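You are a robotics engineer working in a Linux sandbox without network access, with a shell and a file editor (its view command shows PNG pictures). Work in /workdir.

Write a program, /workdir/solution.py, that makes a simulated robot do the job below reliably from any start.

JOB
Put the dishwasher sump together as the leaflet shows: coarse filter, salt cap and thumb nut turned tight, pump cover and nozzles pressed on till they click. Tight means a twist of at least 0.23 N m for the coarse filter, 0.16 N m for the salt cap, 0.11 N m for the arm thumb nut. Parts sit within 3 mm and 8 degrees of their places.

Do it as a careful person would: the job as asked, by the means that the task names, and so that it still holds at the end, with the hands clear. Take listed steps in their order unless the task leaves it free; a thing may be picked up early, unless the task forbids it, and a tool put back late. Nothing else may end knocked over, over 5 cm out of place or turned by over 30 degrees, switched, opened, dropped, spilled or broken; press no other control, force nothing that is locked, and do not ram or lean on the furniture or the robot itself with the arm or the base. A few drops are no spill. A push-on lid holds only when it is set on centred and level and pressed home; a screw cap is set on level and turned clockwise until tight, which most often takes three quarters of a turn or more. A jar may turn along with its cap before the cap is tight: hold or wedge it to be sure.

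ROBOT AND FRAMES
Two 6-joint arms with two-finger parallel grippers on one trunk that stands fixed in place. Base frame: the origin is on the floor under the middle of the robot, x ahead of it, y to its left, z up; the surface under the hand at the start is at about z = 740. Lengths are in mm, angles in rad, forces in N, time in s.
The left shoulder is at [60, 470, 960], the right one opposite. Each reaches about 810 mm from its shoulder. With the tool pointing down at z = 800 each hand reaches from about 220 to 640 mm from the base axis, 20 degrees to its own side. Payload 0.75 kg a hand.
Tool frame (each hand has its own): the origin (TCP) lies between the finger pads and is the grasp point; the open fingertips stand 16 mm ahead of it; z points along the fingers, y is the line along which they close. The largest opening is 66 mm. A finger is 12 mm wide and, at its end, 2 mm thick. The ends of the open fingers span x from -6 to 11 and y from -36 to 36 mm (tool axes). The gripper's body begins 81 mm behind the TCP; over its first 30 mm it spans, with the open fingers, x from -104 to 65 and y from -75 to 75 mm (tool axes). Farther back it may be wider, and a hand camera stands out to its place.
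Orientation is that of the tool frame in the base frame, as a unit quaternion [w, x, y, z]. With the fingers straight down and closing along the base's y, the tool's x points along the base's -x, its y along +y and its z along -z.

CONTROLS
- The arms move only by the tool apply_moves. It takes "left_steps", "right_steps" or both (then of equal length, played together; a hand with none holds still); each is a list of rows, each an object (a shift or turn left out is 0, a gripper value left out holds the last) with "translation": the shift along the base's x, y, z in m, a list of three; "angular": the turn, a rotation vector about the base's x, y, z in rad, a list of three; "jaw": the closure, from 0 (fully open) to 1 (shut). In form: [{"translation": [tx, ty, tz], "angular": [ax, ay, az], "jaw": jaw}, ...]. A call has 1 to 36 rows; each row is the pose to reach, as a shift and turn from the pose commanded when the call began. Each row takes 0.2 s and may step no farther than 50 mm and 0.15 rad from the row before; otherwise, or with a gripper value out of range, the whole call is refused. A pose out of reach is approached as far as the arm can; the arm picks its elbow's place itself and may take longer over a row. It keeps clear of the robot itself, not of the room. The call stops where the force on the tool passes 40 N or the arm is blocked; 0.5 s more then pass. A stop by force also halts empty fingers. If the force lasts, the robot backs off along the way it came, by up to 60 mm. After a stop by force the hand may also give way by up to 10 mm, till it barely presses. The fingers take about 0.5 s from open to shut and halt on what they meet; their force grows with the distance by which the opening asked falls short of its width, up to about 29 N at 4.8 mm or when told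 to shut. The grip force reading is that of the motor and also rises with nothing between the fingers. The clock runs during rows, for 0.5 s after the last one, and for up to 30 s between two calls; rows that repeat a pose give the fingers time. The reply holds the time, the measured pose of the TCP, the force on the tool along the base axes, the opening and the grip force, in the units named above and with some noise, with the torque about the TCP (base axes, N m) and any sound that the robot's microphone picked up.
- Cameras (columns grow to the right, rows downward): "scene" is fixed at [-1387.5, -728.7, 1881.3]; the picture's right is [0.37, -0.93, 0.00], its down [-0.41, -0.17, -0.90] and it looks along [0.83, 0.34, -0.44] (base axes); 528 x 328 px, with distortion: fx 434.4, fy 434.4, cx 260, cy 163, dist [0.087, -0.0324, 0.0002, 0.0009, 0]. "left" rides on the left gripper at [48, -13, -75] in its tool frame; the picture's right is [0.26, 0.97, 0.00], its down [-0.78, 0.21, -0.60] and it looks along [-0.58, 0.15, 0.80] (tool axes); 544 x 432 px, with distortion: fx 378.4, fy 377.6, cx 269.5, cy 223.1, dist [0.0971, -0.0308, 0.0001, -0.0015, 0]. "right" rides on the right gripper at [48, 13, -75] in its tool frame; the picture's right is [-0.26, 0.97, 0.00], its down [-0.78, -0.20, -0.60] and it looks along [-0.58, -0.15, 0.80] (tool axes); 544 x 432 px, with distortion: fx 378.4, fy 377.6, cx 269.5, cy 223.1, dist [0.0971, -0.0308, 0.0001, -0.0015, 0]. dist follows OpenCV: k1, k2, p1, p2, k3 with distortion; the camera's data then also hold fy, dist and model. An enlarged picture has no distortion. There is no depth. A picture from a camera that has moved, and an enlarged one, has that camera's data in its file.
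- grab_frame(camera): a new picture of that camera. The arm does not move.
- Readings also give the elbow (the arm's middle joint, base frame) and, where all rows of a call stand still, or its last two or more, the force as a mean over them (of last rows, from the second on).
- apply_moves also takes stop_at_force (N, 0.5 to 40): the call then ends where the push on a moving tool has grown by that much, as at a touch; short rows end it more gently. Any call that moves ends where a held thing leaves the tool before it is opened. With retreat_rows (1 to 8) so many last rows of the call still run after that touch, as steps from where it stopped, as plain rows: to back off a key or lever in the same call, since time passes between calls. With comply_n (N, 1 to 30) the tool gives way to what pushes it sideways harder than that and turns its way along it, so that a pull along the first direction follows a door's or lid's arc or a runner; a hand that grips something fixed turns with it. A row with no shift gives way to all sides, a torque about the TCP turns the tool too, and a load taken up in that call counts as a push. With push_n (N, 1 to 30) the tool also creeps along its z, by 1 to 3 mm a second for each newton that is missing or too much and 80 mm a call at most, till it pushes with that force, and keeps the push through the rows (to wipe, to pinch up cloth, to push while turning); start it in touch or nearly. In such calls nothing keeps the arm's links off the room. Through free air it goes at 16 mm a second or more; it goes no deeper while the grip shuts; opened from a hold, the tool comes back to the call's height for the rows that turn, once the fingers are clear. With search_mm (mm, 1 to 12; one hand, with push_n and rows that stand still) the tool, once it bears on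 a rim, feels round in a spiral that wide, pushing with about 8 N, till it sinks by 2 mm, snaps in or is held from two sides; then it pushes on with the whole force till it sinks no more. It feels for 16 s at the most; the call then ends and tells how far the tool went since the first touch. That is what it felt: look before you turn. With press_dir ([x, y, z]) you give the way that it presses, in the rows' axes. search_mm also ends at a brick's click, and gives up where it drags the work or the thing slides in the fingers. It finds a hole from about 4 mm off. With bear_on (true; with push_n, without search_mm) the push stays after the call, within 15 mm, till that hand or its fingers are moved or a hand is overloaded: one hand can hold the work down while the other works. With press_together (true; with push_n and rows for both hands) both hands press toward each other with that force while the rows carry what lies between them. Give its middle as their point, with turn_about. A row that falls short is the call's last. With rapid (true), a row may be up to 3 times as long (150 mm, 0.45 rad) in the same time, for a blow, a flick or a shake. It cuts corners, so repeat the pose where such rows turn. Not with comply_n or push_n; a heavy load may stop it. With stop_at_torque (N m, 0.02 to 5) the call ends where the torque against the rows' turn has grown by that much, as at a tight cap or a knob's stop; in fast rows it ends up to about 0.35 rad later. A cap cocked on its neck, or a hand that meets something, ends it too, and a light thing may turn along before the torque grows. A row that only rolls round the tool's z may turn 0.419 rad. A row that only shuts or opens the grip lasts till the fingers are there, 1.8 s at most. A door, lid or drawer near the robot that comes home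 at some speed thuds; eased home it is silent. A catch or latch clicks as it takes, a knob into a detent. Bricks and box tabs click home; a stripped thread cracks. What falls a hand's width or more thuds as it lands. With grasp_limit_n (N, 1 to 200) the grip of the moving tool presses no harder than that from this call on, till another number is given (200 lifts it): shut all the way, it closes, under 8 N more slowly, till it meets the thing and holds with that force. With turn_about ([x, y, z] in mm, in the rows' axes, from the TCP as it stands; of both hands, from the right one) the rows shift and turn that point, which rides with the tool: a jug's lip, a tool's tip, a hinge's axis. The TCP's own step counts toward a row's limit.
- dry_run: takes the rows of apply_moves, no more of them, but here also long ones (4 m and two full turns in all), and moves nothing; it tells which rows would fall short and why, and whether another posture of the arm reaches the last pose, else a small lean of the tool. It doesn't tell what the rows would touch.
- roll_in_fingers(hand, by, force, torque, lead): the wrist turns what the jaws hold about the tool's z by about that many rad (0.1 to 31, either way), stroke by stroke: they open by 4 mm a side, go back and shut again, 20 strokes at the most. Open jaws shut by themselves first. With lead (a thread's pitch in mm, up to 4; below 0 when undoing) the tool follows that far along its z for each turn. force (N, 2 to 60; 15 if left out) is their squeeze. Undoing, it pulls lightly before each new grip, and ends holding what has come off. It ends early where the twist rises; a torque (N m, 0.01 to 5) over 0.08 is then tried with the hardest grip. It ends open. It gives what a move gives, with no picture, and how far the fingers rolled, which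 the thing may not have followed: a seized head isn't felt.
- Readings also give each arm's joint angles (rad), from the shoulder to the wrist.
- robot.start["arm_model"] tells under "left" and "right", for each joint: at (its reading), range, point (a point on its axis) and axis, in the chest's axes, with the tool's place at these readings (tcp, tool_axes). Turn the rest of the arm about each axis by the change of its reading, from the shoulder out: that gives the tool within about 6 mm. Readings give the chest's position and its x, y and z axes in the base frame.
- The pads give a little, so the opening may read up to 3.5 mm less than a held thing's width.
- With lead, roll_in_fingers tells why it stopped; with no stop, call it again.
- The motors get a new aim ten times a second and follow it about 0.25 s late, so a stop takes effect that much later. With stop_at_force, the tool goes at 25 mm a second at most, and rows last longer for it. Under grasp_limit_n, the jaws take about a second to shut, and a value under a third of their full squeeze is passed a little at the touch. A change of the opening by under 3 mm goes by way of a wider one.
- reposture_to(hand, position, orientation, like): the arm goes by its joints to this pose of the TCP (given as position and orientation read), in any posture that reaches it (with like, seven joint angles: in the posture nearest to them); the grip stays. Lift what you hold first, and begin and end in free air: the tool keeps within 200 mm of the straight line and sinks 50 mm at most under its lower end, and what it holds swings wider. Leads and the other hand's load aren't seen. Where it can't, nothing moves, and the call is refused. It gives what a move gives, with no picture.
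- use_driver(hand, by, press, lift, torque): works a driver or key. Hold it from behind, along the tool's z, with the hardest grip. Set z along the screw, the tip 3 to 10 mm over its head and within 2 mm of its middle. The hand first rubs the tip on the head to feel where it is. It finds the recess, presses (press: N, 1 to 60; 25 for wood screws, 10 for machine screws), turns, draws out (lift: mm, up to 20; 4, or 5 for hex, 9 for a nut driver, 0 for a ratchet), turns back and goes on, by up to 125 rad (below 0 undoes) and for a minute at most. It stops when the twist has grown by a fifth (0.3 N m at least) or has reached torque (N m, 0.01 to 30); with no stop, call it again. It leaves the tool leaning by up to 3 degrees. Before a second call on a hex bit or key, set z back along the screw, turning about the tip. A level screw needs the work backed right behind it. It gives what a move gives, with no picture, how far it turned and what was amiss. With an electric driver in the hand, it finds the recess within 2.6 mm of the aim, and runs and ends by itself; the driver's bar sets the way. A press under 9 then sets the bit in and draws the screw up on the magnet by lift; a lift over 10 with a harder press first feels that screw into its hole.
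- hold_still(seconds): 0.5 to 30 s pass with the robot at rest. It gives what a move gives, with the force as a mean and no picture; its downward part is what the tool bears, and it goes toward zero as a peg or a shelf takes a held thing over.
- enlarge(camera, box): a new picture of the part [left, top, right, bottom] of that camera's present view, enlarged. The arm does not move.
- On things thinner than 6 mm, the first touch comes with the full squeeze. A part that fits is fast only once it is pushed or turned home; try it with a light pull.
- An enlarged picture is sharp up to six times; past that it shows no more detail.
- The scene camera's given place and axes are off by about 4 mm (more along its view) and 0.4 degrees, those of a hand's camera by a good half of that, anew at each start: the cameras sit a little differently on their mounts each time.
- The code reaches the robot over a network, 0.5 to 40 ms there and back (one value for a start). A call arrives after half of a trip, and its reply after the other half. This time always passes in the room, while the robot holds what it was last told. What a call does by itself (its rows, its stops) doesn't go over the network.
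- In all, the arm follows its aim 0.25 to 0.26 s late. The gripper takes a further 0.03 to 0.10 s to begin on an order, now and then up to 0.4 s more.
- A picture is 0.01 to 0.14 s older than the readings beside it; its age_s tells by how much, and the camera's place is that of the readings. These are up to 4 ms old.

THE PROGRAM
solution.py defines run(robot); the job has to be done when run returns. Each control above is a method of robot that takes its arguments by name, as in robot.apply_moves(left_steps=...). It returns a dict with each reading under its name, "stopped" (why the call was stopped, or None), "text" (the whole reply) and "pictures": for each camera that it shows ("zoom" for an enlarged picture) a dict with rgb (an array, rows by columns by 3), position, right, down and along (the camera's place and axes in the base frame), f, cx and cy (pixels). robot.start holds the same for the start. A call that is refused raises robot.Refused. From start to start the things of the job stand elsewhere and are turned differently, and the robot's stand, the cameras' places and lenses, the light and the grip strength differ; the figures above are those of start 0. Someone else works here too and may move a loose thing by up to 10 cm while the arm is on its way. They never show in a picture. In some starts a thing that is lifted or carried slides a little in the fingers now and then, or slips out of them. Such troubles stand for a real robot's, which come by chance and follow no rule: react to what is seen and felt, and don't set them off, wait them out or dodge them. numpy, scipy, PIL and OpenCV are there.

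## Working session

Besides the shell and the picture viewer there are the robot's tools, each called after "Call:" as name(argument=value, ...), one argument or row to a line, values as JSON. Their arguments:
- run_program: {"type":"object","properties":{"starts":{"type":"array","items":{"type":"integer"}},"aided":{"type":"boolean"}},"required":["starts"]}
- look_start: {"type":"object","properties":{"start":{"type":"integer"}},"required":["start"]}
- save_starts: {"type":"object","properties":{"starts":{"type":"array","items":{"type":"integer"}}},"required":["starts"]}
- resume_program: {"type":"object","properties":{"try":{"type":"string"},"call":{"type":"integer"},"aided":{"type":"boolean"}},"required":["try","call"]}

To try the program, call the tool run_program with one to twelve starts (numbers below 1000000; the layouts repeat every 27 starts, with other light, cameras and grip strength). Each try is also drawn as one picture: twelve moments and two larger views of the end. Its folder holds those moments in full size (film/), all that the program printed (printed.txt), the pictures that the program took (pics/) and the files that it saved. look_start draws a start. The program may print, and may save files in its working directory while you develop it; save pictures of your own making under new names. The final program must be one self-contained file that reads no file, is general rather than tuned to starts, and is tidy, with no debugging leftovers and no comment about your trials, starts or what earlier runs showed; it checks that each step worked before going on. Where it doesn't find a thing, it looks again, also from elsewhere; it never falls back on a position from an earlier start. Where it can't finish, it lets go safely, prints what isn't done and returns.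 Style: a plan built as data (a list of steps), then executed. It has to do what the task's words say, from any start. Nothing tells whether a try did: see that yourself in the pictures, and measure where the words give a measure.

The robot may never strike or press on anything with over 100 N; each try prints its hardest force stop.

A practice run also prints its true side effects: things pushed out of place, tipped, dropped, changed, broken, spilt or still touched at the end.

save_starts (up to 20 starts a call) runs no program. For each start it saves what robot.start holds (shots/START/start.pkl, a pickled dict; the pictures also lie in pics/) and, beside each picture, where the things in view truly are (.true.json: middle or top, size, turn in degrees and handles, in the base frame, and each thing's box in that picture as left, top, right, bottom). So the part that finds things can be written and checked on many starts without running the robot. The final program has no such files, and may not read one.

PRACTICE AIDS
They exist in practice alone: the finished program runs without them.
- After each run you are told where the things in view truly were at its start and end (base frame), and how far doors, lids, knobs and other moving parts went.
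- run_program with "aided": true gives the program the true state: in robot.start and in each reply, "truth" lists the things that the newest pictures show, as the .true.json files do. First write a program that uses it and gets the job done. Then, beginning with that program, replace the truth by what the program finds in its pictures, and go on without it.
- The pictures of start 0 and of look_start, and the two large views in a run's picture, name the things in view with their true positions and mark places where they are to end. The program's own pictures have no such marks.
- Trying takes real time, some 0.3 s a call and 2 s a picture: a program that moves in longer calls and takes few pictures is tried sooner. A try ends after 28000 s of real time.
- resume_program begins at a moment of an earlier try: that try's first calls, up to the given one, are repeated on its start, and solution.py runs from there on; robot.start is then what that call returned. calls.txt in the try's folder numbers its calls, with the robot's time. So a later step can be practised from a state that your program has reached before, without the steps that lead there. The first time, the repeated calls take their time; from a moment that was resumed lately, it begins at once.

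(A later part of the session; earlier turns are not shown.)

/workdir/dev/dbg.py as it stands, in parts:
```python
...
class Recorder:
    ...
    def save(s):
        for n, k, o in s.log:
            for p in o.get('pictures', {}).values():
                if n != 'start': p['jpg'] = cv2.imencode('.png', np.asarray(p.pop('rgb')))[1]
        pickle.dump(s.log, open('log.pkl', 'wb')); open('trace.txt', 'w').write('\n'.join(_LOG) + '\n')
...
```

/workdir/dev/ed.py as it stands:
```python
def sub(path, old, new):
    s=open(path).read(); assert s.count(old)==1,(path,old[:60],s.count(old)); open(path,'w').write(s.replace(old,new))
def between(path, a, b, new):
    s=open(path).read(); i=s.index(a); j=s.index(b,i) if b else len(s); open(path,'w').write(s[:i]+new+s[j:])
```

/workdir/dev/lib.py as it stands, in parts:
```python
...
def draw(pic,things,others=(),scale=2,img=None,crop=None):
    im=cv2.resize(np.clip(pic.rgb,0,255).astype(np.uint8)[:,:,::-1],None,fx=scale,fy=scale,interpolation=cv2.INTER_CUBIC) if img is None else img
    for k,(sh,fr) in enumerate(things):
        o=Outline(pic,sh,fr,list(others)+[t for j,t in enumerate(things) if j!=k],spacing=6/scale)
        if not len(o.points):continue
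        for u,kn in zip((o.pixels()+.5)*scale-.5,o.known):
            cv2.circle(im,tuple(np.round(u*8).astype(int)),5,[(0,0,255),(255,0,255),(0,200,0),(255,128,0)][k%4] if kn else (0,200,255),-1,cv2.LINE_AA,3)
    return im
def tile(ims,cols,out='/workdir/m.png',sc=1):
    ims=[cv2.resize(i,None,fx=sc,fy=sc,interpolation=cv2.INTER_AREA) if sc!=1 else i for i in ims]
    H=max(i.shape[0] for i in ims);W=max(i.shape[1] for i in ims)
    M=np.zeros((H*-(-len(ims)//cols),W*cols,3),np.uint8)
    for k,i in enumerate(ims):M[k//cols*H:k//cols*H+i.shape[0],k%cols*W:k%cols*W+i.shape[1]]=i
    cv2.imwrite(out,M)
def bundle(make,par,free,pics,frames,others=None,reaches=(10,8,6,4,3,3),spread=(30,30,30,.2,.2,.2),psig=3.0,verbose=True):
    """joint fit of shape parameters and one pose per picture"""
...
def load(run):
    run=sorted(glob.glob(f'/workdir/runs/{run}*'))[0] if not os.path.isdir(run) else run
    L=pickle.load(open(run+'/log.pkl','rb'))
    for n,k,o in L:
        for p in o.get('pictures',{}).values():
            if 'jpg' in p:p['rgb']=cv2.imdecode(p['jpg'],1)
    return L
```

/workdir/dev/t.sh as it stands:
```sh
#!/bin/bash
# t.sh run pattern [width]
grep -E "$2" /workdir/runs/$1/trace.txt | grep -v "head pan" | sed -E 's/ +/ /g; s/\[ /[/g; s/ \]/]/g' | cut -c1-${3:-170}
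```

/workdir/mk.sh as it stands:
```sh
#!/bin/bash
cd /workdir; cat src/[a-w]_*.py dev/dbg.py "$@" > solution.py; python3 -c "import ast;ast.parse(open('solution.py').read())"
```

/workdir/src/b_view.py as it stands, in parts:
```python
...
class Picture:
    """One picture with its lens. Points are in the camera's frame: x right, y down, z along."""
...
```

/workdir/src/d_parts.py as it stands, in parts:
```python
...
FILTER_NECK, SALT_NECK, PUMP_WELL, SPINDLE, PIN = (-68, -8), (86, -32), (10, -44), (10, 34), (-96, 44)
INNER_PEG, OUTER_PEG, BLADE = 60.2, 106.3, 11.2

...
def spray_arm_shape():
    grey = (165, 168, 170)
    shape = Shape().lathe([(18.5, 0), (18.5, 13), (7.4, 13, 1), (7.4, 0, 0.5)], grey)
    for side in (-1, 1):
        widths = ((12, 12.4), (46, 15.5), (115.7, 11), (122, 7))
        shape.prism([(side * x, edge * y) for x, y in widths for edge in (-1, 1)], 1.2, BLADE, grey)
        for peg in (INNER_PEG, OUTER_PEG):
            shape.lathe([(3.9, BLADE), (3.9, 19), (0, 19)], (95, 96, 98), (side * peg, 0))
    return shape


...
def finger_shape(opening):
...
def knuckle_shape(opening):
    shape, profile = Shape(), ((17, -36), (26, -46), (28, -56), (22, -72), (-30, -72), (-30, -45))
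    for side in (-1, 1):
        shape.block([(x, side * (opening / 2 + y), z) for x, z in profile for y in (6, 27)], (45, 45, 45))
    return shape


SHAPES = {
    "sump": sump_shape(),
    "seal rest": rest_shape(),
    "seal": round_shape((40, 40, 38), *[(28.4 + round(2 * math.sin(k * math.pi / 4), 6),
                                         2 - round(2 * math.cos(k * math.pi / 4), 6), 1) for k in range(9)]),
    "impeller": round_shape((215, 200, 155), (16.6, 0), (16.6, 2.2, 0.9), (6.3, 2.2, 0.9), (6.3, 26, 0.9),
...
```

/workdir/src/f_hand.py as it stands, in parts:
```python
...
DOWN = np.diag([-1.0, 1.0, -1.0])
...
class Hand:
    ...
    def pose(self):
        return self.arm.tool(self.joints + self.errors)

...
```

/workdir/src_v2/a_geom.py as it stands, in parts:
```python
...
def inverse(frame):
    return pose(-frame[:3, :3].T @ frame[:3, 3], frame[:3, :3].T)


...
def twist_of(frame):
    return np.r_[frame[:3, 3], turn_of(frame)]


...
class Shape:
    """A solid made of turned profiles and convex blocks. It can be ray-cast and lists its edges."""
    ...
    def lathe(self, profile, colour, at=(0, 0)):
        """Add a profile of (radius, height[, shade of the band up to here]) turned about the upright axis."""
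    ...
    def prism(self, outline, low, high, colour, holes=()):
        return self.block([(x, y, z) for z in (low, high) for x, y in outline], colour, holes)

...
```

View /workdir/m.png

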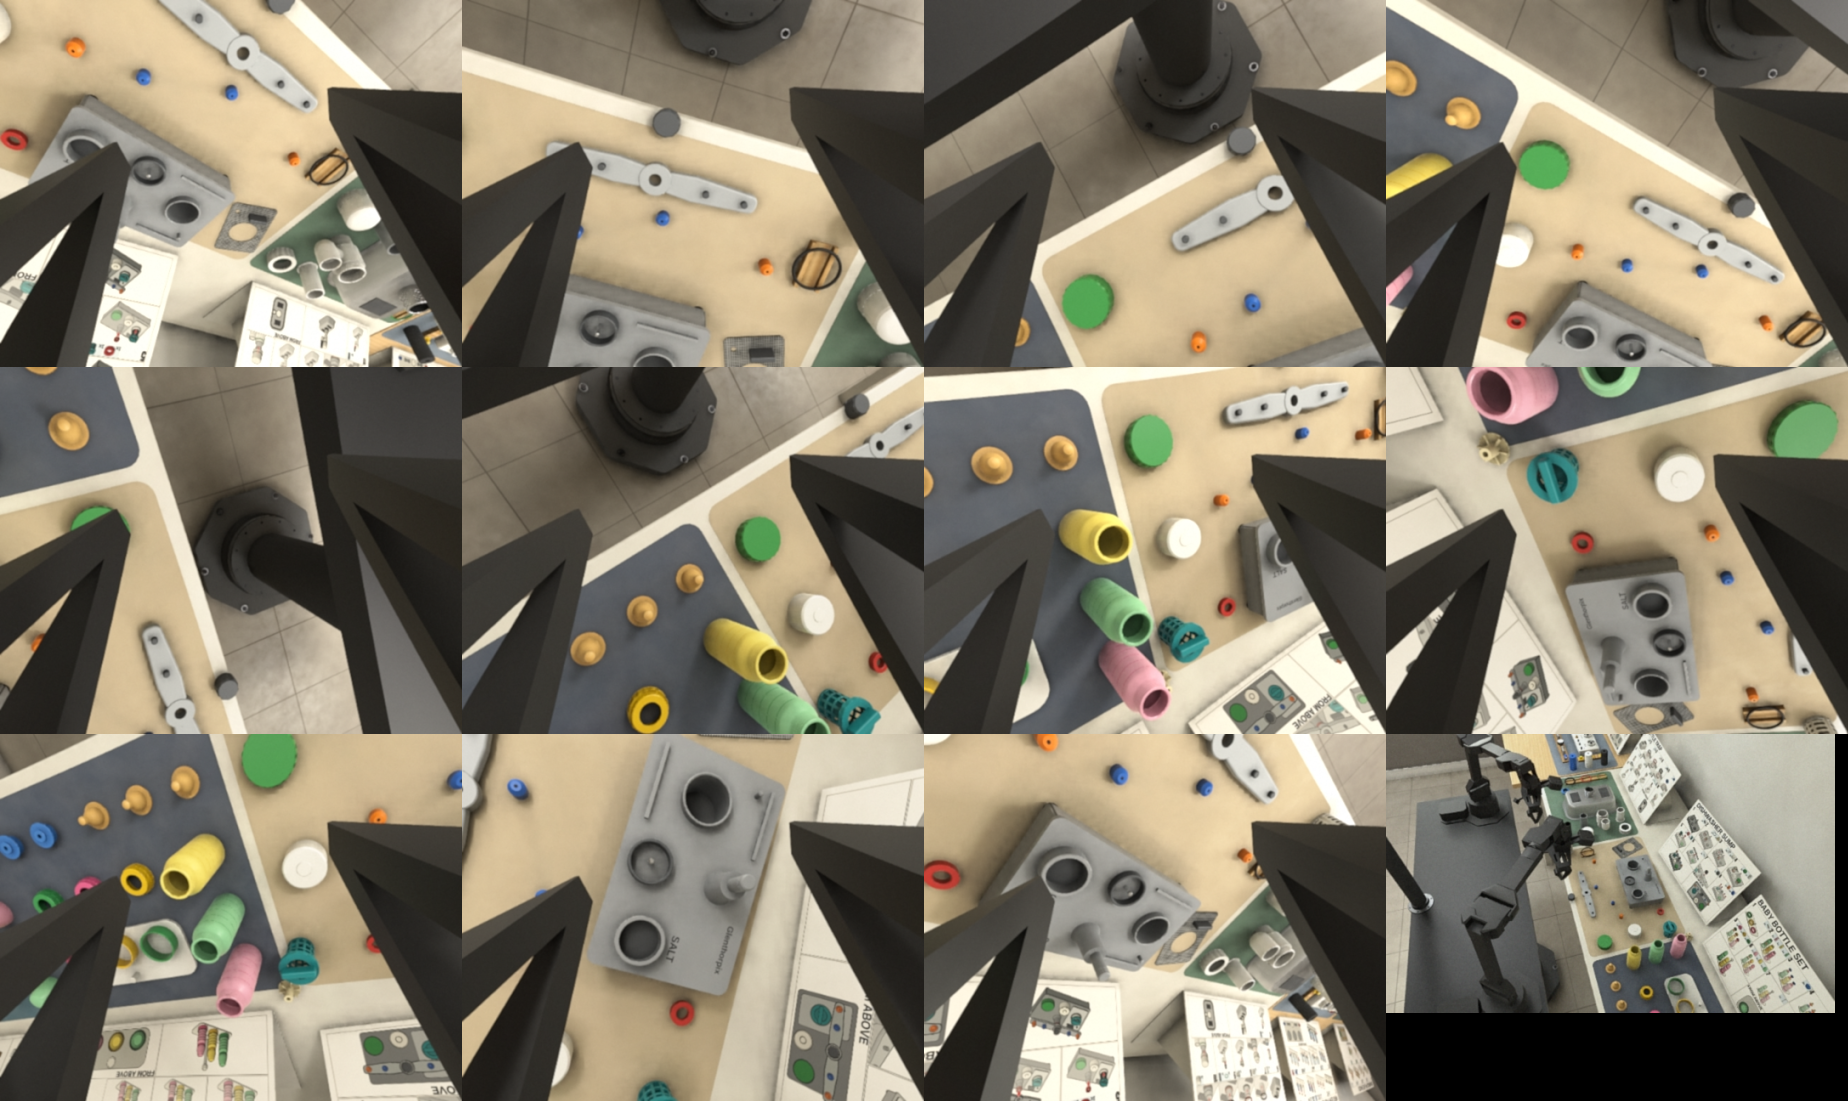

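```bash
cd /workdir && dev/t.sh 030_start10 "." 150 | awk '/KEEP blue/{f=1} f' | grep -E "enter|lower|sink|press" | sed 's/force//; s/behind/b/' | head -62; echo; dev/t.sh 030_start31 "." 150 | awk '/KEEP blue/{f=1} f' | grep -E "enter|sink|press|truth|seated" | sed 's/force//; s/behind/b/' | head -30
```

```text
[890] lower miss [-1.51 -1.31 -17.69]
[891] lower miss [-1.32 -0.66 -6.13]
[892] lower miss [-0.52 -0.68 -1.89]
[893] lower miss [-0.7 0.44 -0.24]
[899] lower miss [-0.66 0.86 -14.17]
[900] lower miss [-2.63 -0.78 -6.82]
[901] lower miss [-0.58 -0.85 -1.99]
[902] lower miss [0.17 -0.35 0.4]
[902] enter over 8.10 b 0.00  [2.5 1.4 2.7] miss [0.17 -0.35]
[903] enter over 5.89 b 0.29  [-4.9 -1.4 0.8] miss [0.28 -0.18]
[904] enter over 3.48 b 0.38  [-4.5 -2. 2.3] miss [0.51 0.14]
[905] enter over 1.42 b 0.82  [-5.5 -2.7 2.] miss [0.28 0.66]
[906] enter over -0.35 b 1.55  [-8.5 -3.5 2.9] miss [0.75 0.62]
[906] sink over 4.95 b 0.00  [-8.5 -3.5 2.9] aside [0. 0.]
[907] sink over 3.79 b 3.79  [-3.3 -1.5 6.7] aside [1.25 0.16]
[908] sink over 1.83 b 5.33  [-0.2 -0.2 9.7] aside [2.24 0.36]
[909] sink over -0.23 b 6.77  [2.2 0.3 9.] aside [3.23 0.44]
[909] entered thing blue nozzle entered True entry 7.80 clicked True off [-1.74 -1.79 -1.22 0.22 -0.07 -0.42]
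[919] lower miss [-2.84 -1.73 -19.89]
[920] lower miss [-2.66 -0.82 -7.06]
[921] lower miss [0.38 1.01 0.6]
[922] lower miss [0.28 0.74 0.7]
[928] lower miss [0.02 -1.41 -15.03]
[929] lower miss [-1.71 -2.21 -7.45]
[930] lower miss [0.33 0.3 0.31]
[930] enter over 8.19 b 0.00  [-6.2 -3.5 1.3] miss [0.33 0.3]
[931] enter over 4.20 b -1.49  [-2. -1. 1.8] miss [0.72 0.41]
[932] enter over 3.97 b 0.78  [0.5 -0.7 2.3] miss [-0.16 -0.55]
[933] enter over 1.98 b 1.29  [2.7 1.8 3.9] miss [0.63 0.51]
[934] enter over 1.54 b 3.35  [-4.6 -3.9 4.4] miss [0.35 0.59]
[935] enter over 1.34 b 5.65  [-14.5 -9.5 5.] miss [-0.99 0.15]
[936] enter over 1.25 b 8.05  [-6.6 -4.6 6.9] miss [-1.26 -0.31]
[936] entered thing blue nozzle entered False entry 7.80 clicked False off [1.24 -0.35 5.55 -0.43 0.33 -0.25]
[944] lower miss [-1.43 0.58 -11.77]
[945] lower miss [0.13 -0.41 -3.56]
[946] lower miss [0.91 0.74 1.66]
[947] lower miss [1.54 0.92 3.84]
[948] enter over 4.60 b 0.00  [-5.8 -3.9 0.6] miss [-0.1 -0.2]
[949] enter over 2.87 b 0.77  [-7.2 -5.3 1.] miss [-1.29 -0.26]
[950] enter over 2.42 b 2.82  [-0.4 -0.5 3.] miss [-0.82 -0.37]
[951] enter over 1.64 b 4.55  [3.1 2.8 6.7] miss [-0.1 -0.17]
[952] enter over 1.41 b 6.81  [-12.2 -6.7 4.6] miss [0.45 0.16]
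[953] enter over 1.27 b 9.18  [-8.2 -5.5 7.1] miss [-0.13 -0.1]
[953] entered thing blue nozzle entered False entry 7.80 clicked False off [0.18 0.03 5.57 0.36 0.62 -0.12]
[961] lower miss [-0.21 -1.48 -12.87]
[962] lower miss [-1.06 -1.35 -4.76]
[963] lower miss [-0.61 0.32 -1.4]
[964] lower miss [0.31 0.47 0.41]
[964] enter over 8.09 b 0.00  [3. 1.4 2.7] miss [0.31 0.47]
[965] enter over 2.91 b -2.67  [-13.1 -7.3 0.6] miss [2.26 0.71]
[966] enter over 1.45 b -1.64  [5.3 3.4 3.5] miss [-0.14 -1.73]
[967] enter over 1.03 b 0.44  [-7.1 -3.3 3.] miss [1.4 -1.23]
[968] enter over -0.07 b 1.84  [-7.5 -3.7 3.5] miss [0.89 -1.36]
[968] sink over 5.23 b 0.00  [-7.5 -3.7 3.5] aside [0. 0.]
[969] sink over 2.65 b 2.65  [-2.1 0.4 7.3] aside [1.27 0.25]
[970] sink over 2.41 b 5.91  [-0.5 1. 7.5] aside [1.82 0.52]
[971] sink over -0.16 b 6.84  [-8.1 -3.3 9.7] aside [2.91 0.89]
[971] entered thing blue nozzle entered True entry 7.80 clicked True off [2.23 -0.66 -1.17 -0.99 -0.06 -0.]
[982] lower miss [-0.3 -0.8 -17.44]
[983] lower miss [-0.68 -1.38 -7.66]
[984] lower miss [0.21 -0.9 -1.58]
[985] lower miss [-0.64 -0. -0.84]

[898] enter over 8.05 b 0.00  [-1.6 -1.6 1.3] miss [-0.09 0.76]
[899] enter over 3.94 b -1.61  [3.7 2.5 2.7] miss [0.58 0.4]
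[900] enter over 1.40 b -1.65  [3.5 2.2 2.6] miss [0.7 -0.09]
[901] enter over 1.09 b 0.54  [-8.4 -7.8 0.4] miss [-0.25 -0.08]
[902] enter over -0.39 b 1.56  [-11.2 -8.6 0.9] miss [-0.1 0.18]
[902] sink over 4.91 b 0.00  [-11.2 -8.6 0.9] aside [0. 0.]
[903] sink over 2.76 b 2.76  [2.1 1.4 7.] aside [1.55 0.08]
[904] sink over 1.14 b 4.64  [2.3 2. 9.9] aside [2.93 0.]
[905] sink over 0.52 b 7.52  [3. 2.4 7.8] aside [3.15 -0.3]
[905] entered thing blue nozzle entered True entry 7.80 clicked False off [-1.19 3.06 -0.48 0.52 0.12 0.32]
[906] press clicked True  [8.6 5. 14.4] z 839.93
[912] seated thing blue nozzle free 0.74 off [0.38 0.5 1.7 1.34 -3.1 0.04] home 0.75 felt True
[912] truth dishwasher sump [517.0, -3.0, 798.0] [740.0, 857.0] -99.00 0
[912] truth spray arm [549.0, -18.0, 842.0] [833.0, 852.0] -99.00 0
[912] truth blue nozzle [539.0, -77.0, 853.0] [845.0, 861.0] -122.00 3
[932] enter over 2.93 b 0.00  [-2.8 4.8 2.5] miss [0.61 -0.62]
[933] enter over 0.71 b 0.28  [-0.4 0. 2.4] miss [0.23 -0.94]
[934] enter over 0.06 b 2.13  [1.1 -1.3 3.1] miss [0.62 0.91]
[935] enter over -2.38 b 2.19  [-1. 4.3 4.2] miss [0. -0.7]
[959] enter over 1.86 b 0.00  [-4.1 6.5 1.9] miss [0.7 -1.54]
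[960] enter over 0.44 b 1.08  [-0.3 0.7 2.4] miss [0.43 0.04]
[961] enter over -1.19 b 1.95  [-1.3 2.2 3.1] miss [0.18 -0.27]
[984] enter over 3.25 b 0.00  [1.2 -2.1 3.1] miss [0.58 0.11]
[985] enter over 1.43 b 0.69  [1.7 -2.3 2.8] miss [-0.07 -1.3]
[986] enter over -1.60 b 0.16  [0. -0.4 3.1] miss [1.21 -0.85]
```

```bash
cd /workdir && cat > dev/z2.py <<'E'
def run(robot):
    r = Recorder(robot)
    o = r.grab_frame(camera='right'); print([(t['name'], t['centre'], t['foot_top_z'], t['yaw'], t['tilt']) for t in o['truth'] if t['name'] in ('blue nozzle', 'spray arm')])
    r.enlarge(camera='right', box=[190, 60, 330, 170])
    r.save()
E
./mk.sh dev/z2.py; head -3 runs/030_start10/calls.txt; sed -n '935,939p' runs/030_start10/calls.txt | cut -c1-100
```

```text
1 0.8 s reposture_to
2 1.5 s reposture_to
3 5.2 s apply_moves
935 1236.5 s apply_moves
936 1237.6 s apply_moves
937 1239.1 s apply_moves
938 1240.8 s apply_moves
939 1240.8 s grab_frame
```

```bash
cd /workdir && cat > /tmp/a.py <<'E'
exec(open('/workdir/dev/lib.py').read())
ims=[]
for run,i,box in (('030_start10',898,(40,30,400,190)),('030_start10',939,(130,0,490,160)),('030_start10',990,(190,20,544,180))):
    L=load('/workdir/runs/'+run);d=list(L[i][2]['pictures'].values())[0];im=np.asarray(d['rgb'])[box[1]:box[3],box[0]:box[2],::-1]
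    ims.append(cv2.resize(np.ascontiguousarray(im),None,fx=2.5,fy=2.5,interpolation=cv2.INTER_CUBIC))
for i in (915,928,977):
    d=list(L[i][2]['pictures'].values())[0];ims.append(np.ascontiguousarray(np.asarray(d['rgb'])[:,:,::-1]))
tile([ims[k] for k in (0,3,1,4,2,5)],2)
E
python3 /tmp/a.py
```

```text
(no output)
```

View /workdir/m.png

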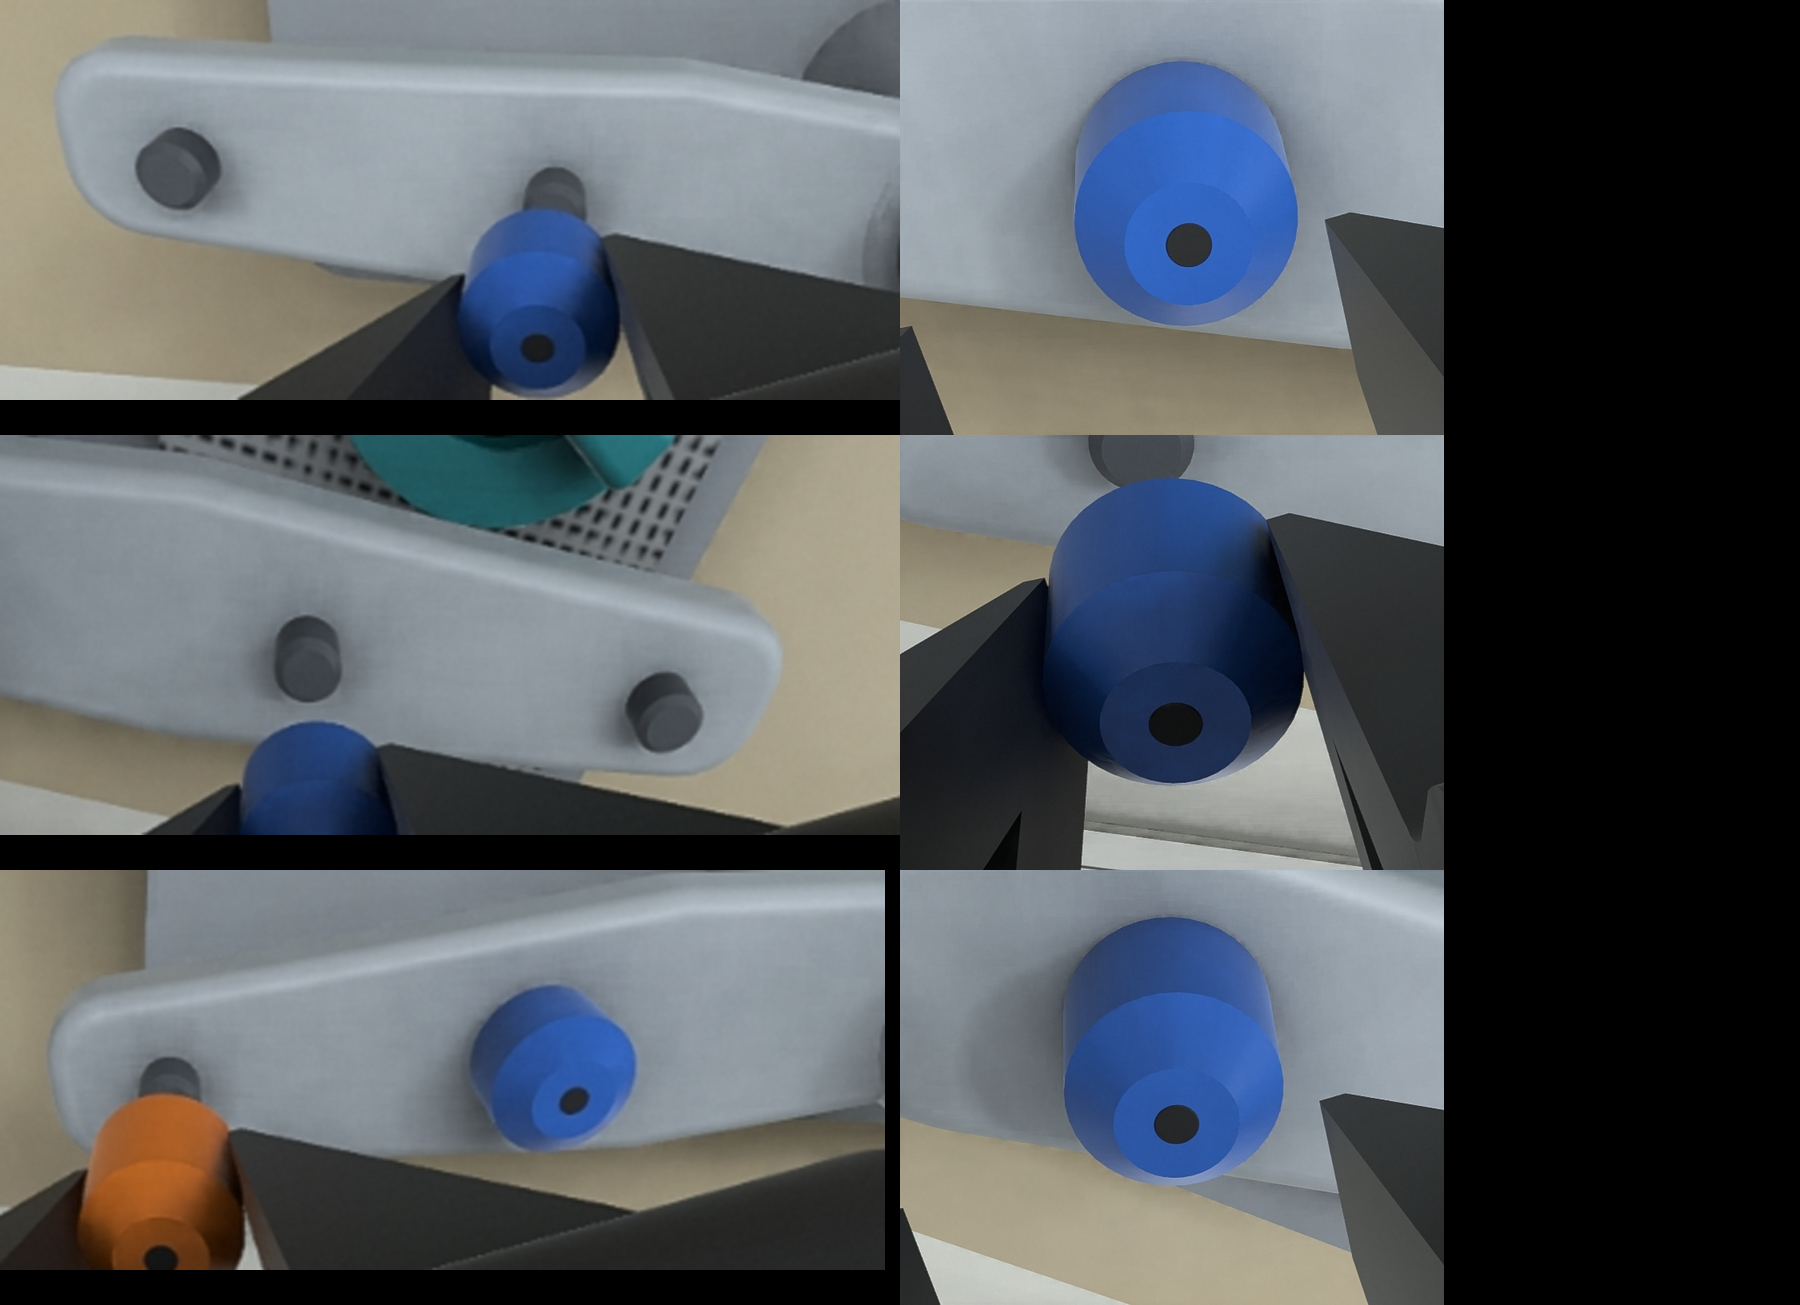

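```bash
cd /workdir && cat > /tmp/b.py <<'E'
exec(open('/workdir/dev/lib.py').read())
data=[]
for run in ('030_start10','030_start31','030_start39','030_start7'):
    L=load('/workdir/runs/'+run)
    for i,(n,k,o) in enumerate(L):
        for name,F,own,w in o.get('fits',[]):
            if name=='spray arm':
                d=list(o['pictures'].values())[0]
                data.append((run,i,d,F,own,w,[(t['name'],t['centre'],t['foot_top_z'],t['yaw']) for t in o['truth'] if t['name'] in('spray arm','arm thumb nut') or 'nozzle' in t['name']]))
                print(run,i,int(d['f']),F[:3,3].round(),round(w),[t[2] for t in data[-1][-1] if t[0]=='spray arm'])
pickle.dump(data,open('/tmp/arm.pkl','wb'))
E
python3 /tmp/b.py
```

```text
030_start10 573 390 [ -3. -70. 228.] 49 [[740.0, 759.0]]
030_start10 575 390 [ -4. -37. 122.] 49 [[740.0, 759.0]]
030_start10 581 390 [ -3. -20. 101.] 37 [[763.0, 783.0]]
030_start10 584 390 [ -3. -21. 101.] 37 [[875.0, 896.0]]
030_start10 898 378 [ 58. -40. 137.] 15 [[833.0, 852.0]]
030_start10 914 378 [ 60. -45. 144.] 25 [[833.0, 852.0]]
030_start10 927 378 [-65. -60. 118.] 15 [[833.0, 852.0]]
030_start10 939 378 [-65. -58. 118.] 15 [[833.0, 852.0]]
030_start10 942 378 [-63. -59. 116.] 15 [[833.0, 852.0]]
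030_start10 956 378 [-64. -59. 117.] 15 [[833.0, 852.0]]
030_start10 959 378 [-64. -59. 118.] 15 [[833.0, 852.0]]
030_start10 976 378 [-59. -62. 127.] 25 [[833.0, 852.0]]
030_start31 490 390 [  1. -74. 222.] 49 [[740.0, 759.0]]
030_start31 492 390 [ -4. -42. 113.] 49 [[740.0, 759.0]]
030_start31 500 390 [ -4. -21. 102.] 37 [[760.0, 781.0]]
030_start31 503 390 [ -4. -21. 102.] 37 [[872.0, 894.0]]
030_start31 516 390 [ -4. -21. 102.] 37 [[876.0, 897.0]]
030_start31 895 378 [ 42. -31. 160.] 15 [[833.0, 852.0]]
030_start31 911 378 [ 51. -31. 167.] 25 [[833.0, 852.0]]
030_start39 622 390 [ -0. -72. 224.] 49 [[740.0, 759.0]]
030_start39 624 390 [ 14. -37. 121.] 49 [[740.0, 759.0]]
030_start39 630 390 [ -3. -74. 216.] 49 [[740.0, 759.0]]
030_start39 632 390 [  6. -50.  95.] 49 [[740.0, 759.0]]
030_start39 639 390 [  3. -25.  94.] 37 [[762.0, 782.0]]
030_start39 642 390 [  3. -25.  94.] 37 [[873.0, 893.0]]
030_start7 575 390 [  0. -66. 229.] 49 [[740.0, 759.0]]
030_start7 577 390 [  3. -44. 111.] 49 [[740.0, 759.0]]
030_start7 586 390 [  1. -24. 101.] 37 [[761.0, 782.0]]
030_start7 590 390 [  1. -24. 100.] 37 [[867.0, 888.0]]
```

```bash
cd /workdir && cat > /tmp/b.py <<'E'
exec(open('/workdir/dev/lib.py').read())
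data=pickle.load(open('/tmp/arm.pkl','rb'))
def make(top,low,fil,w0,x1,w1,x2,w2,x3,w3,pi,po,pr,pt,pc,ph,hub,hr):
    grey=(165,168,170)
    shape=Shape().lathe([(hr,0),(hr,hub),(7.4,hub,1),(7.4,0,0.5)],grey)
    for side in (-1,1):
        widths=((12,w0),(x1,w1),(x2,w2),(x3,w3))
        shape.prism([(side*x,e*y) for x,y in widths for e in(-1,1)],low,top,grey)
        for peg in (pi,po): shape.lathe([(pr,12),(pr,ph,.7),(pc,pt,.95),(0,pt,1)],(85,88,95),(side*peg,0))
    return shape
par=dict(top=11.2,low=1.2,fil=1,w0=12.4,x1=46,w1=15.5,x2=115.7,w2=11,x3=122,w3=7,pi=60.2,po=106.3,pr=3.9,pt=19,pc=3,ph=17.5,hub=13,hr=18.5)
pics=[];Fs=[];oth=[]
for run,i,d,F,own,w,tr in data:
    if F[2,3]>200 or w==37:continue
    pics.append(Picture(d));Fs.append(F);o=[(finger_shape(w),own),(knuckle_shape(w),own)]
    if i>800:
        o.append((SHAPES['thumb nut'],F@pose((0,0,14))))
        if w<20:o.append((SHAPES['orange nozzle'],own@pose((4,0,19),DOWN)))
    oth.append(o)
par,Fs=bundle(make,par,['top','low','w0','x1','w1','x2','w2','x3','w3','pi','pr','pt','pc','ph'],pics,Fs,oth,reaches=(6,4,3,3,3))
sh=make(**par)
ims=[]
for k in (1,3,9,10,11,14):
    im=draw(pics[k],[(sh,Fs[k])],oth[k],scale=1.7);ims.append(im[:380])
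tile(ims,2)
E
python3 /tmp/b.py
```

```text
share [0.74 0.79 0.67 0.83 0.78 0.83 0.8  0.82 0.72 0.74 0.74 0.73 0.74 0.74 0.63 0.09 0.68 0.66 0.72 0.72 0.81 0.74]
top=11.12(0.02), low=1.16(0.02), w0=12.45(0.02), x1=45.75(0.16), w1=15.55(0.02), x2=116.12(0.12), w2=11.05(0.04), x3=121.00(0.09), w3=6.07(0.17), pi=60.80(0.04), pr=3.83(0.01), pt=18.67(0.03), pc=3.84(0.02), ph=18.68(0.03)
```

View /workdir/m.png

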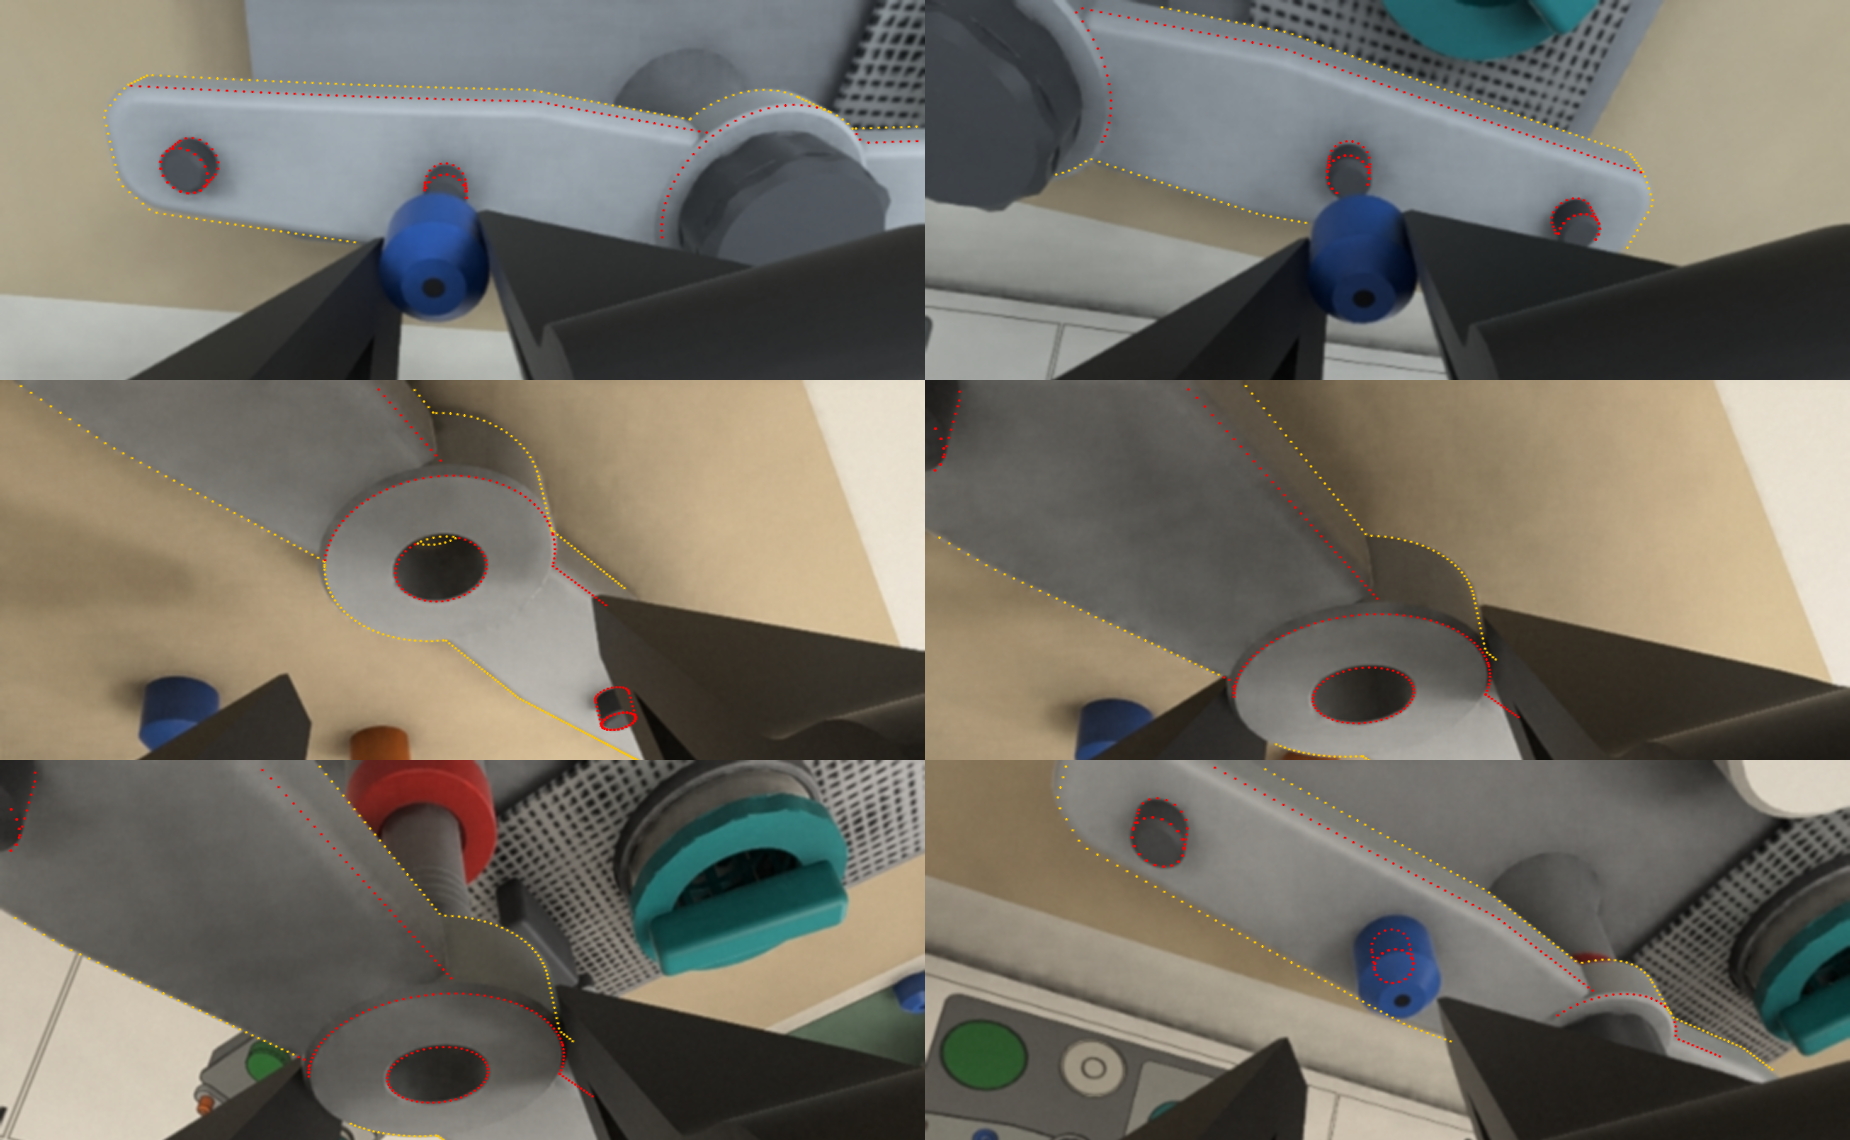

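```bash
cd /workdir && python3 - <<'E'
import pickle,collections
L=pickle.load(open('/workdir/dev/layouts.pkl','rb'))
S=collections.defaultdict(collections.Counter)
for k in (L if isinstance(L,dict) else range(len(L))):
    for t in L[k]: S[t['name']][tuple(t['size'])]+=1
for n,c in S.items(): print(n,c.most_common(3))
E
sed -i "s/par=dict(top=11.2.*/par=dict(top=11.0,low=1.2,fil=1,w0=12.3,x1=45.2,w1=15.4,x2=114.7,w2=10.9,x3=119.6,w3=6,pi=60,po=105,pr=3.8,pt=19,pc=3.79,ph=18.99,hub=13,hr=18.5)/; s/'pi','pr','pt','pc','ph'\]/'pi','pr','pt','hub','hr']/; s/(pr,ph,.7),(pc,pt,.95),(0,pt,1)/(pr,pt,.8),(0,pt,1)/" /tmp/b.py; python3 /tmp/b.py
```

```text
dishwasher sump [((240.0, 150.0, 117.0), 27)]
sump seal [((61.0, 61.0, 4.0), 27)]
flat screen [((84.0, 128.0, 20.0), 27)]
fine filter [((46.0, 46.0, 58.0), 27)]
pump impeller [((34.0, 32.0, 26.0), 27)]
bearing ring [((28.0, 27.0, 9.0), 26)]
spray arm [((244.0, 36.0, 19.0), 27)]
coarse filter [((52.0, 52.0, 65.0), 27)]
pump cover [((51.0, 51.0, 32.0), 27)]
salt cap [((57.0, 57.0, 19.0), 27)]
arm thumb nut [((30.0, 30.0, 17.0), 27)]
blue nozzle [((16.0, 16.0, 15.0), 53)]
orange nozzle [((16.0, 16.0, 19.0), 53)]
seal rest [((34.0, 66.0, 9.0), 21)]
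yellow baby bottle [((48.0, 48.0, 112.0), 19)]
green baby bottle [((48.0, 48.0, 112.0), 6)]
trap cup [((59.0, 59.0, 47.0), 12)]
outlet pipe [((32.0, 32.0, 75.0), 5)]
bottle teat [((34.0, 33.0, 36.0), 6)]
dip tube [((36.0, 36.0, 68.0), 1)]
trap body [((105.0, 57.0, 75.0), 1)]
share [0.77 0.81 0.75 0.9  0.88 0.89 0.9  0.88 0.77 0.78 0.79 0.79 0.79 0.77 0.74 0.11 0.79 0.69 0.69 0.76 0.81 0.75]
top=10.65(0.03), low=1.76(0.05), w0=12.25(0.03), x1=44.68(0.16), w1=15.33(0.02), x2=114.83(0.04), w2=11.04(0.04), x3=120.34(0.08), w3=6.27(0.15), pi=59.41(0.05), pr=3.82(0.01), pt=18.27(0.03), hub=12.72(0.02), hr=17.89(0.02)
```

```bash
cd /workdir && sed -i "s/par=dict(top=11.0.*/par=dict(top=10.7,low=1.8,fil=1,w0=12.3,x1=45.2,w1=15.4,x2=116,w2=11.1,x3=121.5,w3=6.3,pi=60,po=106,pr=3.85,pt=18.4,pc=3.79,ph=18.99,hub=12.8,hr=18)/; s/'pi','pr','pt','hub','hr'\]/'pr','pt','hub']/" /tmp/b.py; cat >> /tmp/b.py <<'E'
k=0
for run,i,d,F,own,w,tr in data:
    if F[2,3]>200 or w==37:continue
    if i>800: print(run,i,(twist_of(inverse(F)@Fs[k])*[1,1,1,57,57,57]).round(2))
    k+=1
E
python3 /tmp/b.py
```

```text
share [0.78 0.81 0.73 0.88 0.87 0.87 0.88 0.87 0.78 0.76 0.78 0.79 0.81 0.77 0.75 0.1  0.84 0.69 0.68 0.76 0.82 0.76]
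top=10.62(0.03), low=1.72(0.05), w0=12.36(0.03), x1=45.17(0.16), w1=15.49(0.02), x2=116.06(0.12), w2=11.10(0.03), x3=121.48(0.09), w3=6.24(0.16), pr=3.88(0.01), pt=18.35(0.03), hub=12.76(0.02)
030_start10 898 [ 0.09 -0.47  2.03 -0.2   0.64  0.23]
030_start10 914 [ 0.77 -0.94  4.01  0.14  3.35  0.96]
030_start10 927 [-0.61  1.11 -1.4   1.61  1.13  0.34]
030_start10 939 [-0.53  0.81 -0.85  1.32  0.67  0.22]
030_start10 942 [-0.62  1.11 -1.46  1.47  1.19  0.42]
030_start10 956 [-0.05 -0.09  1.46  0.38 -0.32 -0.01]
030_start10 959 [-0.58  1.02 -1.37  1.44  1.18  0.38]
030_start10 976 [-0.55  0.6   0.65  2.52 -0.3  -0.06]
030_start31 895 [-0.13 -0.39  2.14  0.77  1.57  0.72]
030_start31 911 [-0.28 -0.13  1.66  1.69  1.63  0.91]
```

```bash
cd /workdir && for s in 7 39; do dev/t.sh 030_start$s "truth (spray|arm thumb)|stroke hand" 100 | awk '/spray/{a=$(NF-1)} /thumb nut \[/{print $1,a,$6,$7,$8,$9,$10,$11,$12} /stroke/{printf "%s ", $4}' | tail -22 | tr '\n' ';' ; echo; done; dev/t.sh 030_start7 "route thumb|route spray"
```

```text
left left left left left left left right right left left left left [633] 79.00 [559.0, 64.0, 865.0] [857.0, 874.0] -72.00 0;left [651] 79.00 [559.0, 64.0, 864.0] [856.0, 873.0] -178.00 0;left [670] 79.00 [559.0, 64.0, 864.0] [855.0, 872.0] 82.00 0;left [689] 79.00 [559.0, 64.0, 863.0] [855.0, 872.0] -18.00 0;left [707] 79.00 [559.0, 63.0, 863.0] [854.0, 871.0] -118.00 0;left [727] 79.00 [559.0, 63.0, 862.0] [854.0, 871.0] 135.00 0;left [745] 79.00 [559.0, 63.0, 862.0] [853.0, 870.0] 21.00 0;left [764] 79.00 [559.0, 62.0, 861.0] [852.0, 869.0] -87.00 0;left [783] 79.00 [560.0, 62.0, 860.0] [852.0, 869.0] 177.00 0;left [802] 79.00 [560.0, 62.0, 860.0] [851.0, 868.0] 71.00 0;left [820] 80.00 [560.0, 62.0, 859.0] [851.0, 868.0] -23.00 0;left [840] 1.00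 [559.0, 63.0, 859.0] [850.0, 867.0] -127.00 0;left [860] -80.00 [559.0, 63.0, 858.0] [850.0, 867.0] 136.00 0;left [880] -80.00 [560.0, 63.0, 858.0] [849.0, 866.0] 29.00 0;left [898] -80.00 [560.0, 63.0, 857.0] [848.0, 865.0] -84.00 0;left [917] -80.00 [560.0, 62.0, 856.0] [848.0, 865.0] 169.00 0;left [936] -142.00 [560.0, 62.0, 856.0] [847.0, 864.0] 68.00 0;left [954] -142.00 [560.0, 61.0, 855.0] [847.0, 864.0] -27.00 0;left [966] -154.00 [561.0, 60.0, 855.0] [847.0, 864.0] -27.00 0;left [977] -154.00 [561.0, 61.0, 855.0] [847.0, 864.0] -27.00 0;[980] -154.00 [561.0, 61.0, 855.0] [847.0, 864.0] -27.00 0;
right left left left left left left left left left left left left left left left left left [687] -94.00 [578.0, 83.0, 865.0] [857.0, 874.0] -91.00 0;left [703] -94.00 [578.0, 83.0, 864.0] [856.0, 873.0] 169.00 0;left [721] -94.00 [578.0, 83.0, 864.0] [855.0, 872.0] 68.00 0;left [740] -94.00 [578.0, 83.0, 863.0] [855.0, 872.0] -32.00 0;left [757] -94.00 [578.0, 83.0, 863.0] [854.0, 871.0] -133.00 0;left [774] -94.00 [578.0, 83.0, 862.0] [854.0, 871.0] 128.00 0;left [790] -94.00 [578.0, 83.0, 862.0] [853.0, 870.0] 33.00 0;left [808] -94.00 [578.0, 83.0, 861.0] [853.0, 870.0] -81.00 0;left [825] -94.00 [578.0, 83.0, 860.0] [852.0, 869.0] 171.00 0;left [841] -94.00 [578.0, 83.0, 860.0] [851.0, 868.0] 76.00 0;left [858] -94.00 [578.0, 83.0, 859.0] [851.0, 868.0] -29.00 0;left [875] -94.00 [578.0, 84.0, 859.0] [850.0, 867.0] -122.00 0;left [892] -94.00 [578.0, 84.0, 858.0] [850.0, 867.0] 131.00 0;left [911] -94.00 [578.0, 84.0, 858.0] [849.0, 866.0] 19.00 0;left [929] -94.00 [578.0, 84.0, 857.0] [849.0, 866.0] -93.00 0;left [947] -94.00 [578.0, 84.0, 856.0] [848.0, 865.0] 162.00 0;left [965] -94.00 [578.0, 84.0, 856.0] [847.0, 864.0] 52.00 0;left [983] -94.00 [578.0, 84.0, 855.0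] [847.0, 864.0] -41.00 0;left [994] -98.00 [578.0, 84.0, 855.0] [847.0, 864.0] -41.00 0;[997] -98.00 [578.0, 84.0, 855.0] [847.0, 864.0] -41.00 0;
[573] route spray arm left merit -16.47 tilt,way,yaw [30. -167.39 180.] None
[608] route thumb nut left merit -7.42 tilt,way,yaw [21. 0. 60.] None
```

```bash
cd /workdir && cp -r src src_v3 && cat > /tmp/e.py <<'E'
exec(open('/workdir/dev/ed.py').read())
P='/workdir/src/d_parts.py'
sub(P,"60.2, 106.3, 11.2","60.0, 106.0, 12.0")
between(P,"    shape = Shape().lathe([(18.5, 0), (18.5, 13)","    return shape\n\n\ndef round_shape",'''    shape = Shape().lathe([(18, 0), (18, 12.8), (7.4, 12.8, 1), (7.4, 0, 0.5)], grey)
    for side in (-1, 1):
        widths = ((12, 12.4), (45.2, 15.5), (116, 11.1), (121.5, 6.3))
        shape.prism([(side * x, edge * y) for x, y in widths for edge in (-1, 1)], 1.7, 10.65, grey)
        for peg in (INNER_PEG, OUTER_PEG):
            shape.lathe([(3.9, BLADE), (3.9, 18.4), (0, 18.4)], (85, 88, 95), (side * peg, 0))
''')
E
python3 /tmp/e.py; python3 - <<'E'
import pickle,collections
L=pickle.load(open('/workdir/dev/layouts.pkl','rb'))
print([ (t['foot_top_z'][0]-740,t['tilt']) for k in range(27) for t in L[k] if t['name']=='sump seal'])
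print([ int(t['yaw']) for k in range(27) for t in L[k] if t['name']=='dishwasher sump'])
print([ tuple(map(int,t['centre'][:2])) for k in range(27) for t in L[k] if t['name']=='dishwasher sump'])
for k in range(27):
    s=[t for t in L[k] if t['name']=='sump seal'][0];r=[t for t in L[k] if t['name']=='seal rest']
    if r: print((s['centre'][0]-r[0]['centre'][0],s['centre'][1]-r[0]['centre'][1],int(r[0]['yaw'])),end=' ')
print(set(t['tilt'] for k in range(27) for t in L[k]))
E
```

```text
[(9.0, 0), (9.0, 0), (9.0, 0), (9.0, 0), (9.0, 0), (9.0, 0), (9.0, 0), (9.0, 0), (9.0, 0), (9.0, 0), (9.0, 0), (9.0, 0), (9.0, 0), (9.0, 0), (9.0, 0), (9.0, 0), (9.0, 0), (9.0, 0), (9.0, 0), (9.0, 0), (9.0, 0), (9.0, 0), (9.0, 0), (9.0, 0), (9.0, 0), (9.0, 0), (9.0, 0)]
[-90, -84, -91, -101, -98, -174, -99, -96, -89, -90, -90, -95, -90, -96, -55, -92, 96, -88, 79, -90, -93, -88, -90, -85, -96, -79, -90]
[(525, 35), (519, -60), (521, -18), (565, 51), (523, 4), (526, 72), (545, 102), (532, 83), (522, -43), (525, 85), (525, -165), (532, 77), (575, 85), (565, 8), (535, -95), (507, -77), (612, -102), (554, 114), (537, -46), (507, 160), (636, -64), (540, -80), (525, -65), (550, 32), (544, 45), (510, -9), (548, 56)]
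(0.0, 0.0, -115) (0.0, 0.0, -90) (0.0, 0.0, -101) (0.0, 0.0, -91) (0.0, 0.0, -95) (0.0, 0.0, -87) (0.0, 0.0, -86) (0.0, 0.0, -74) (0.0, 0.0, -87) (0.0, 0.0, -93) (0.0, 1.0, -101) (0.0, 0.0, -64) (0.0, -1.0, -101) (0.0, 0.0, -62) (0.0, 0.0, -94) (0.0, 0.0, -99) (0.0, 0.0, -89) (0.0, 0.0, -99) (0.0, 0.0, -65) (0.0, 0.0, -58) (0.0, 0.0, -86) {0}
```

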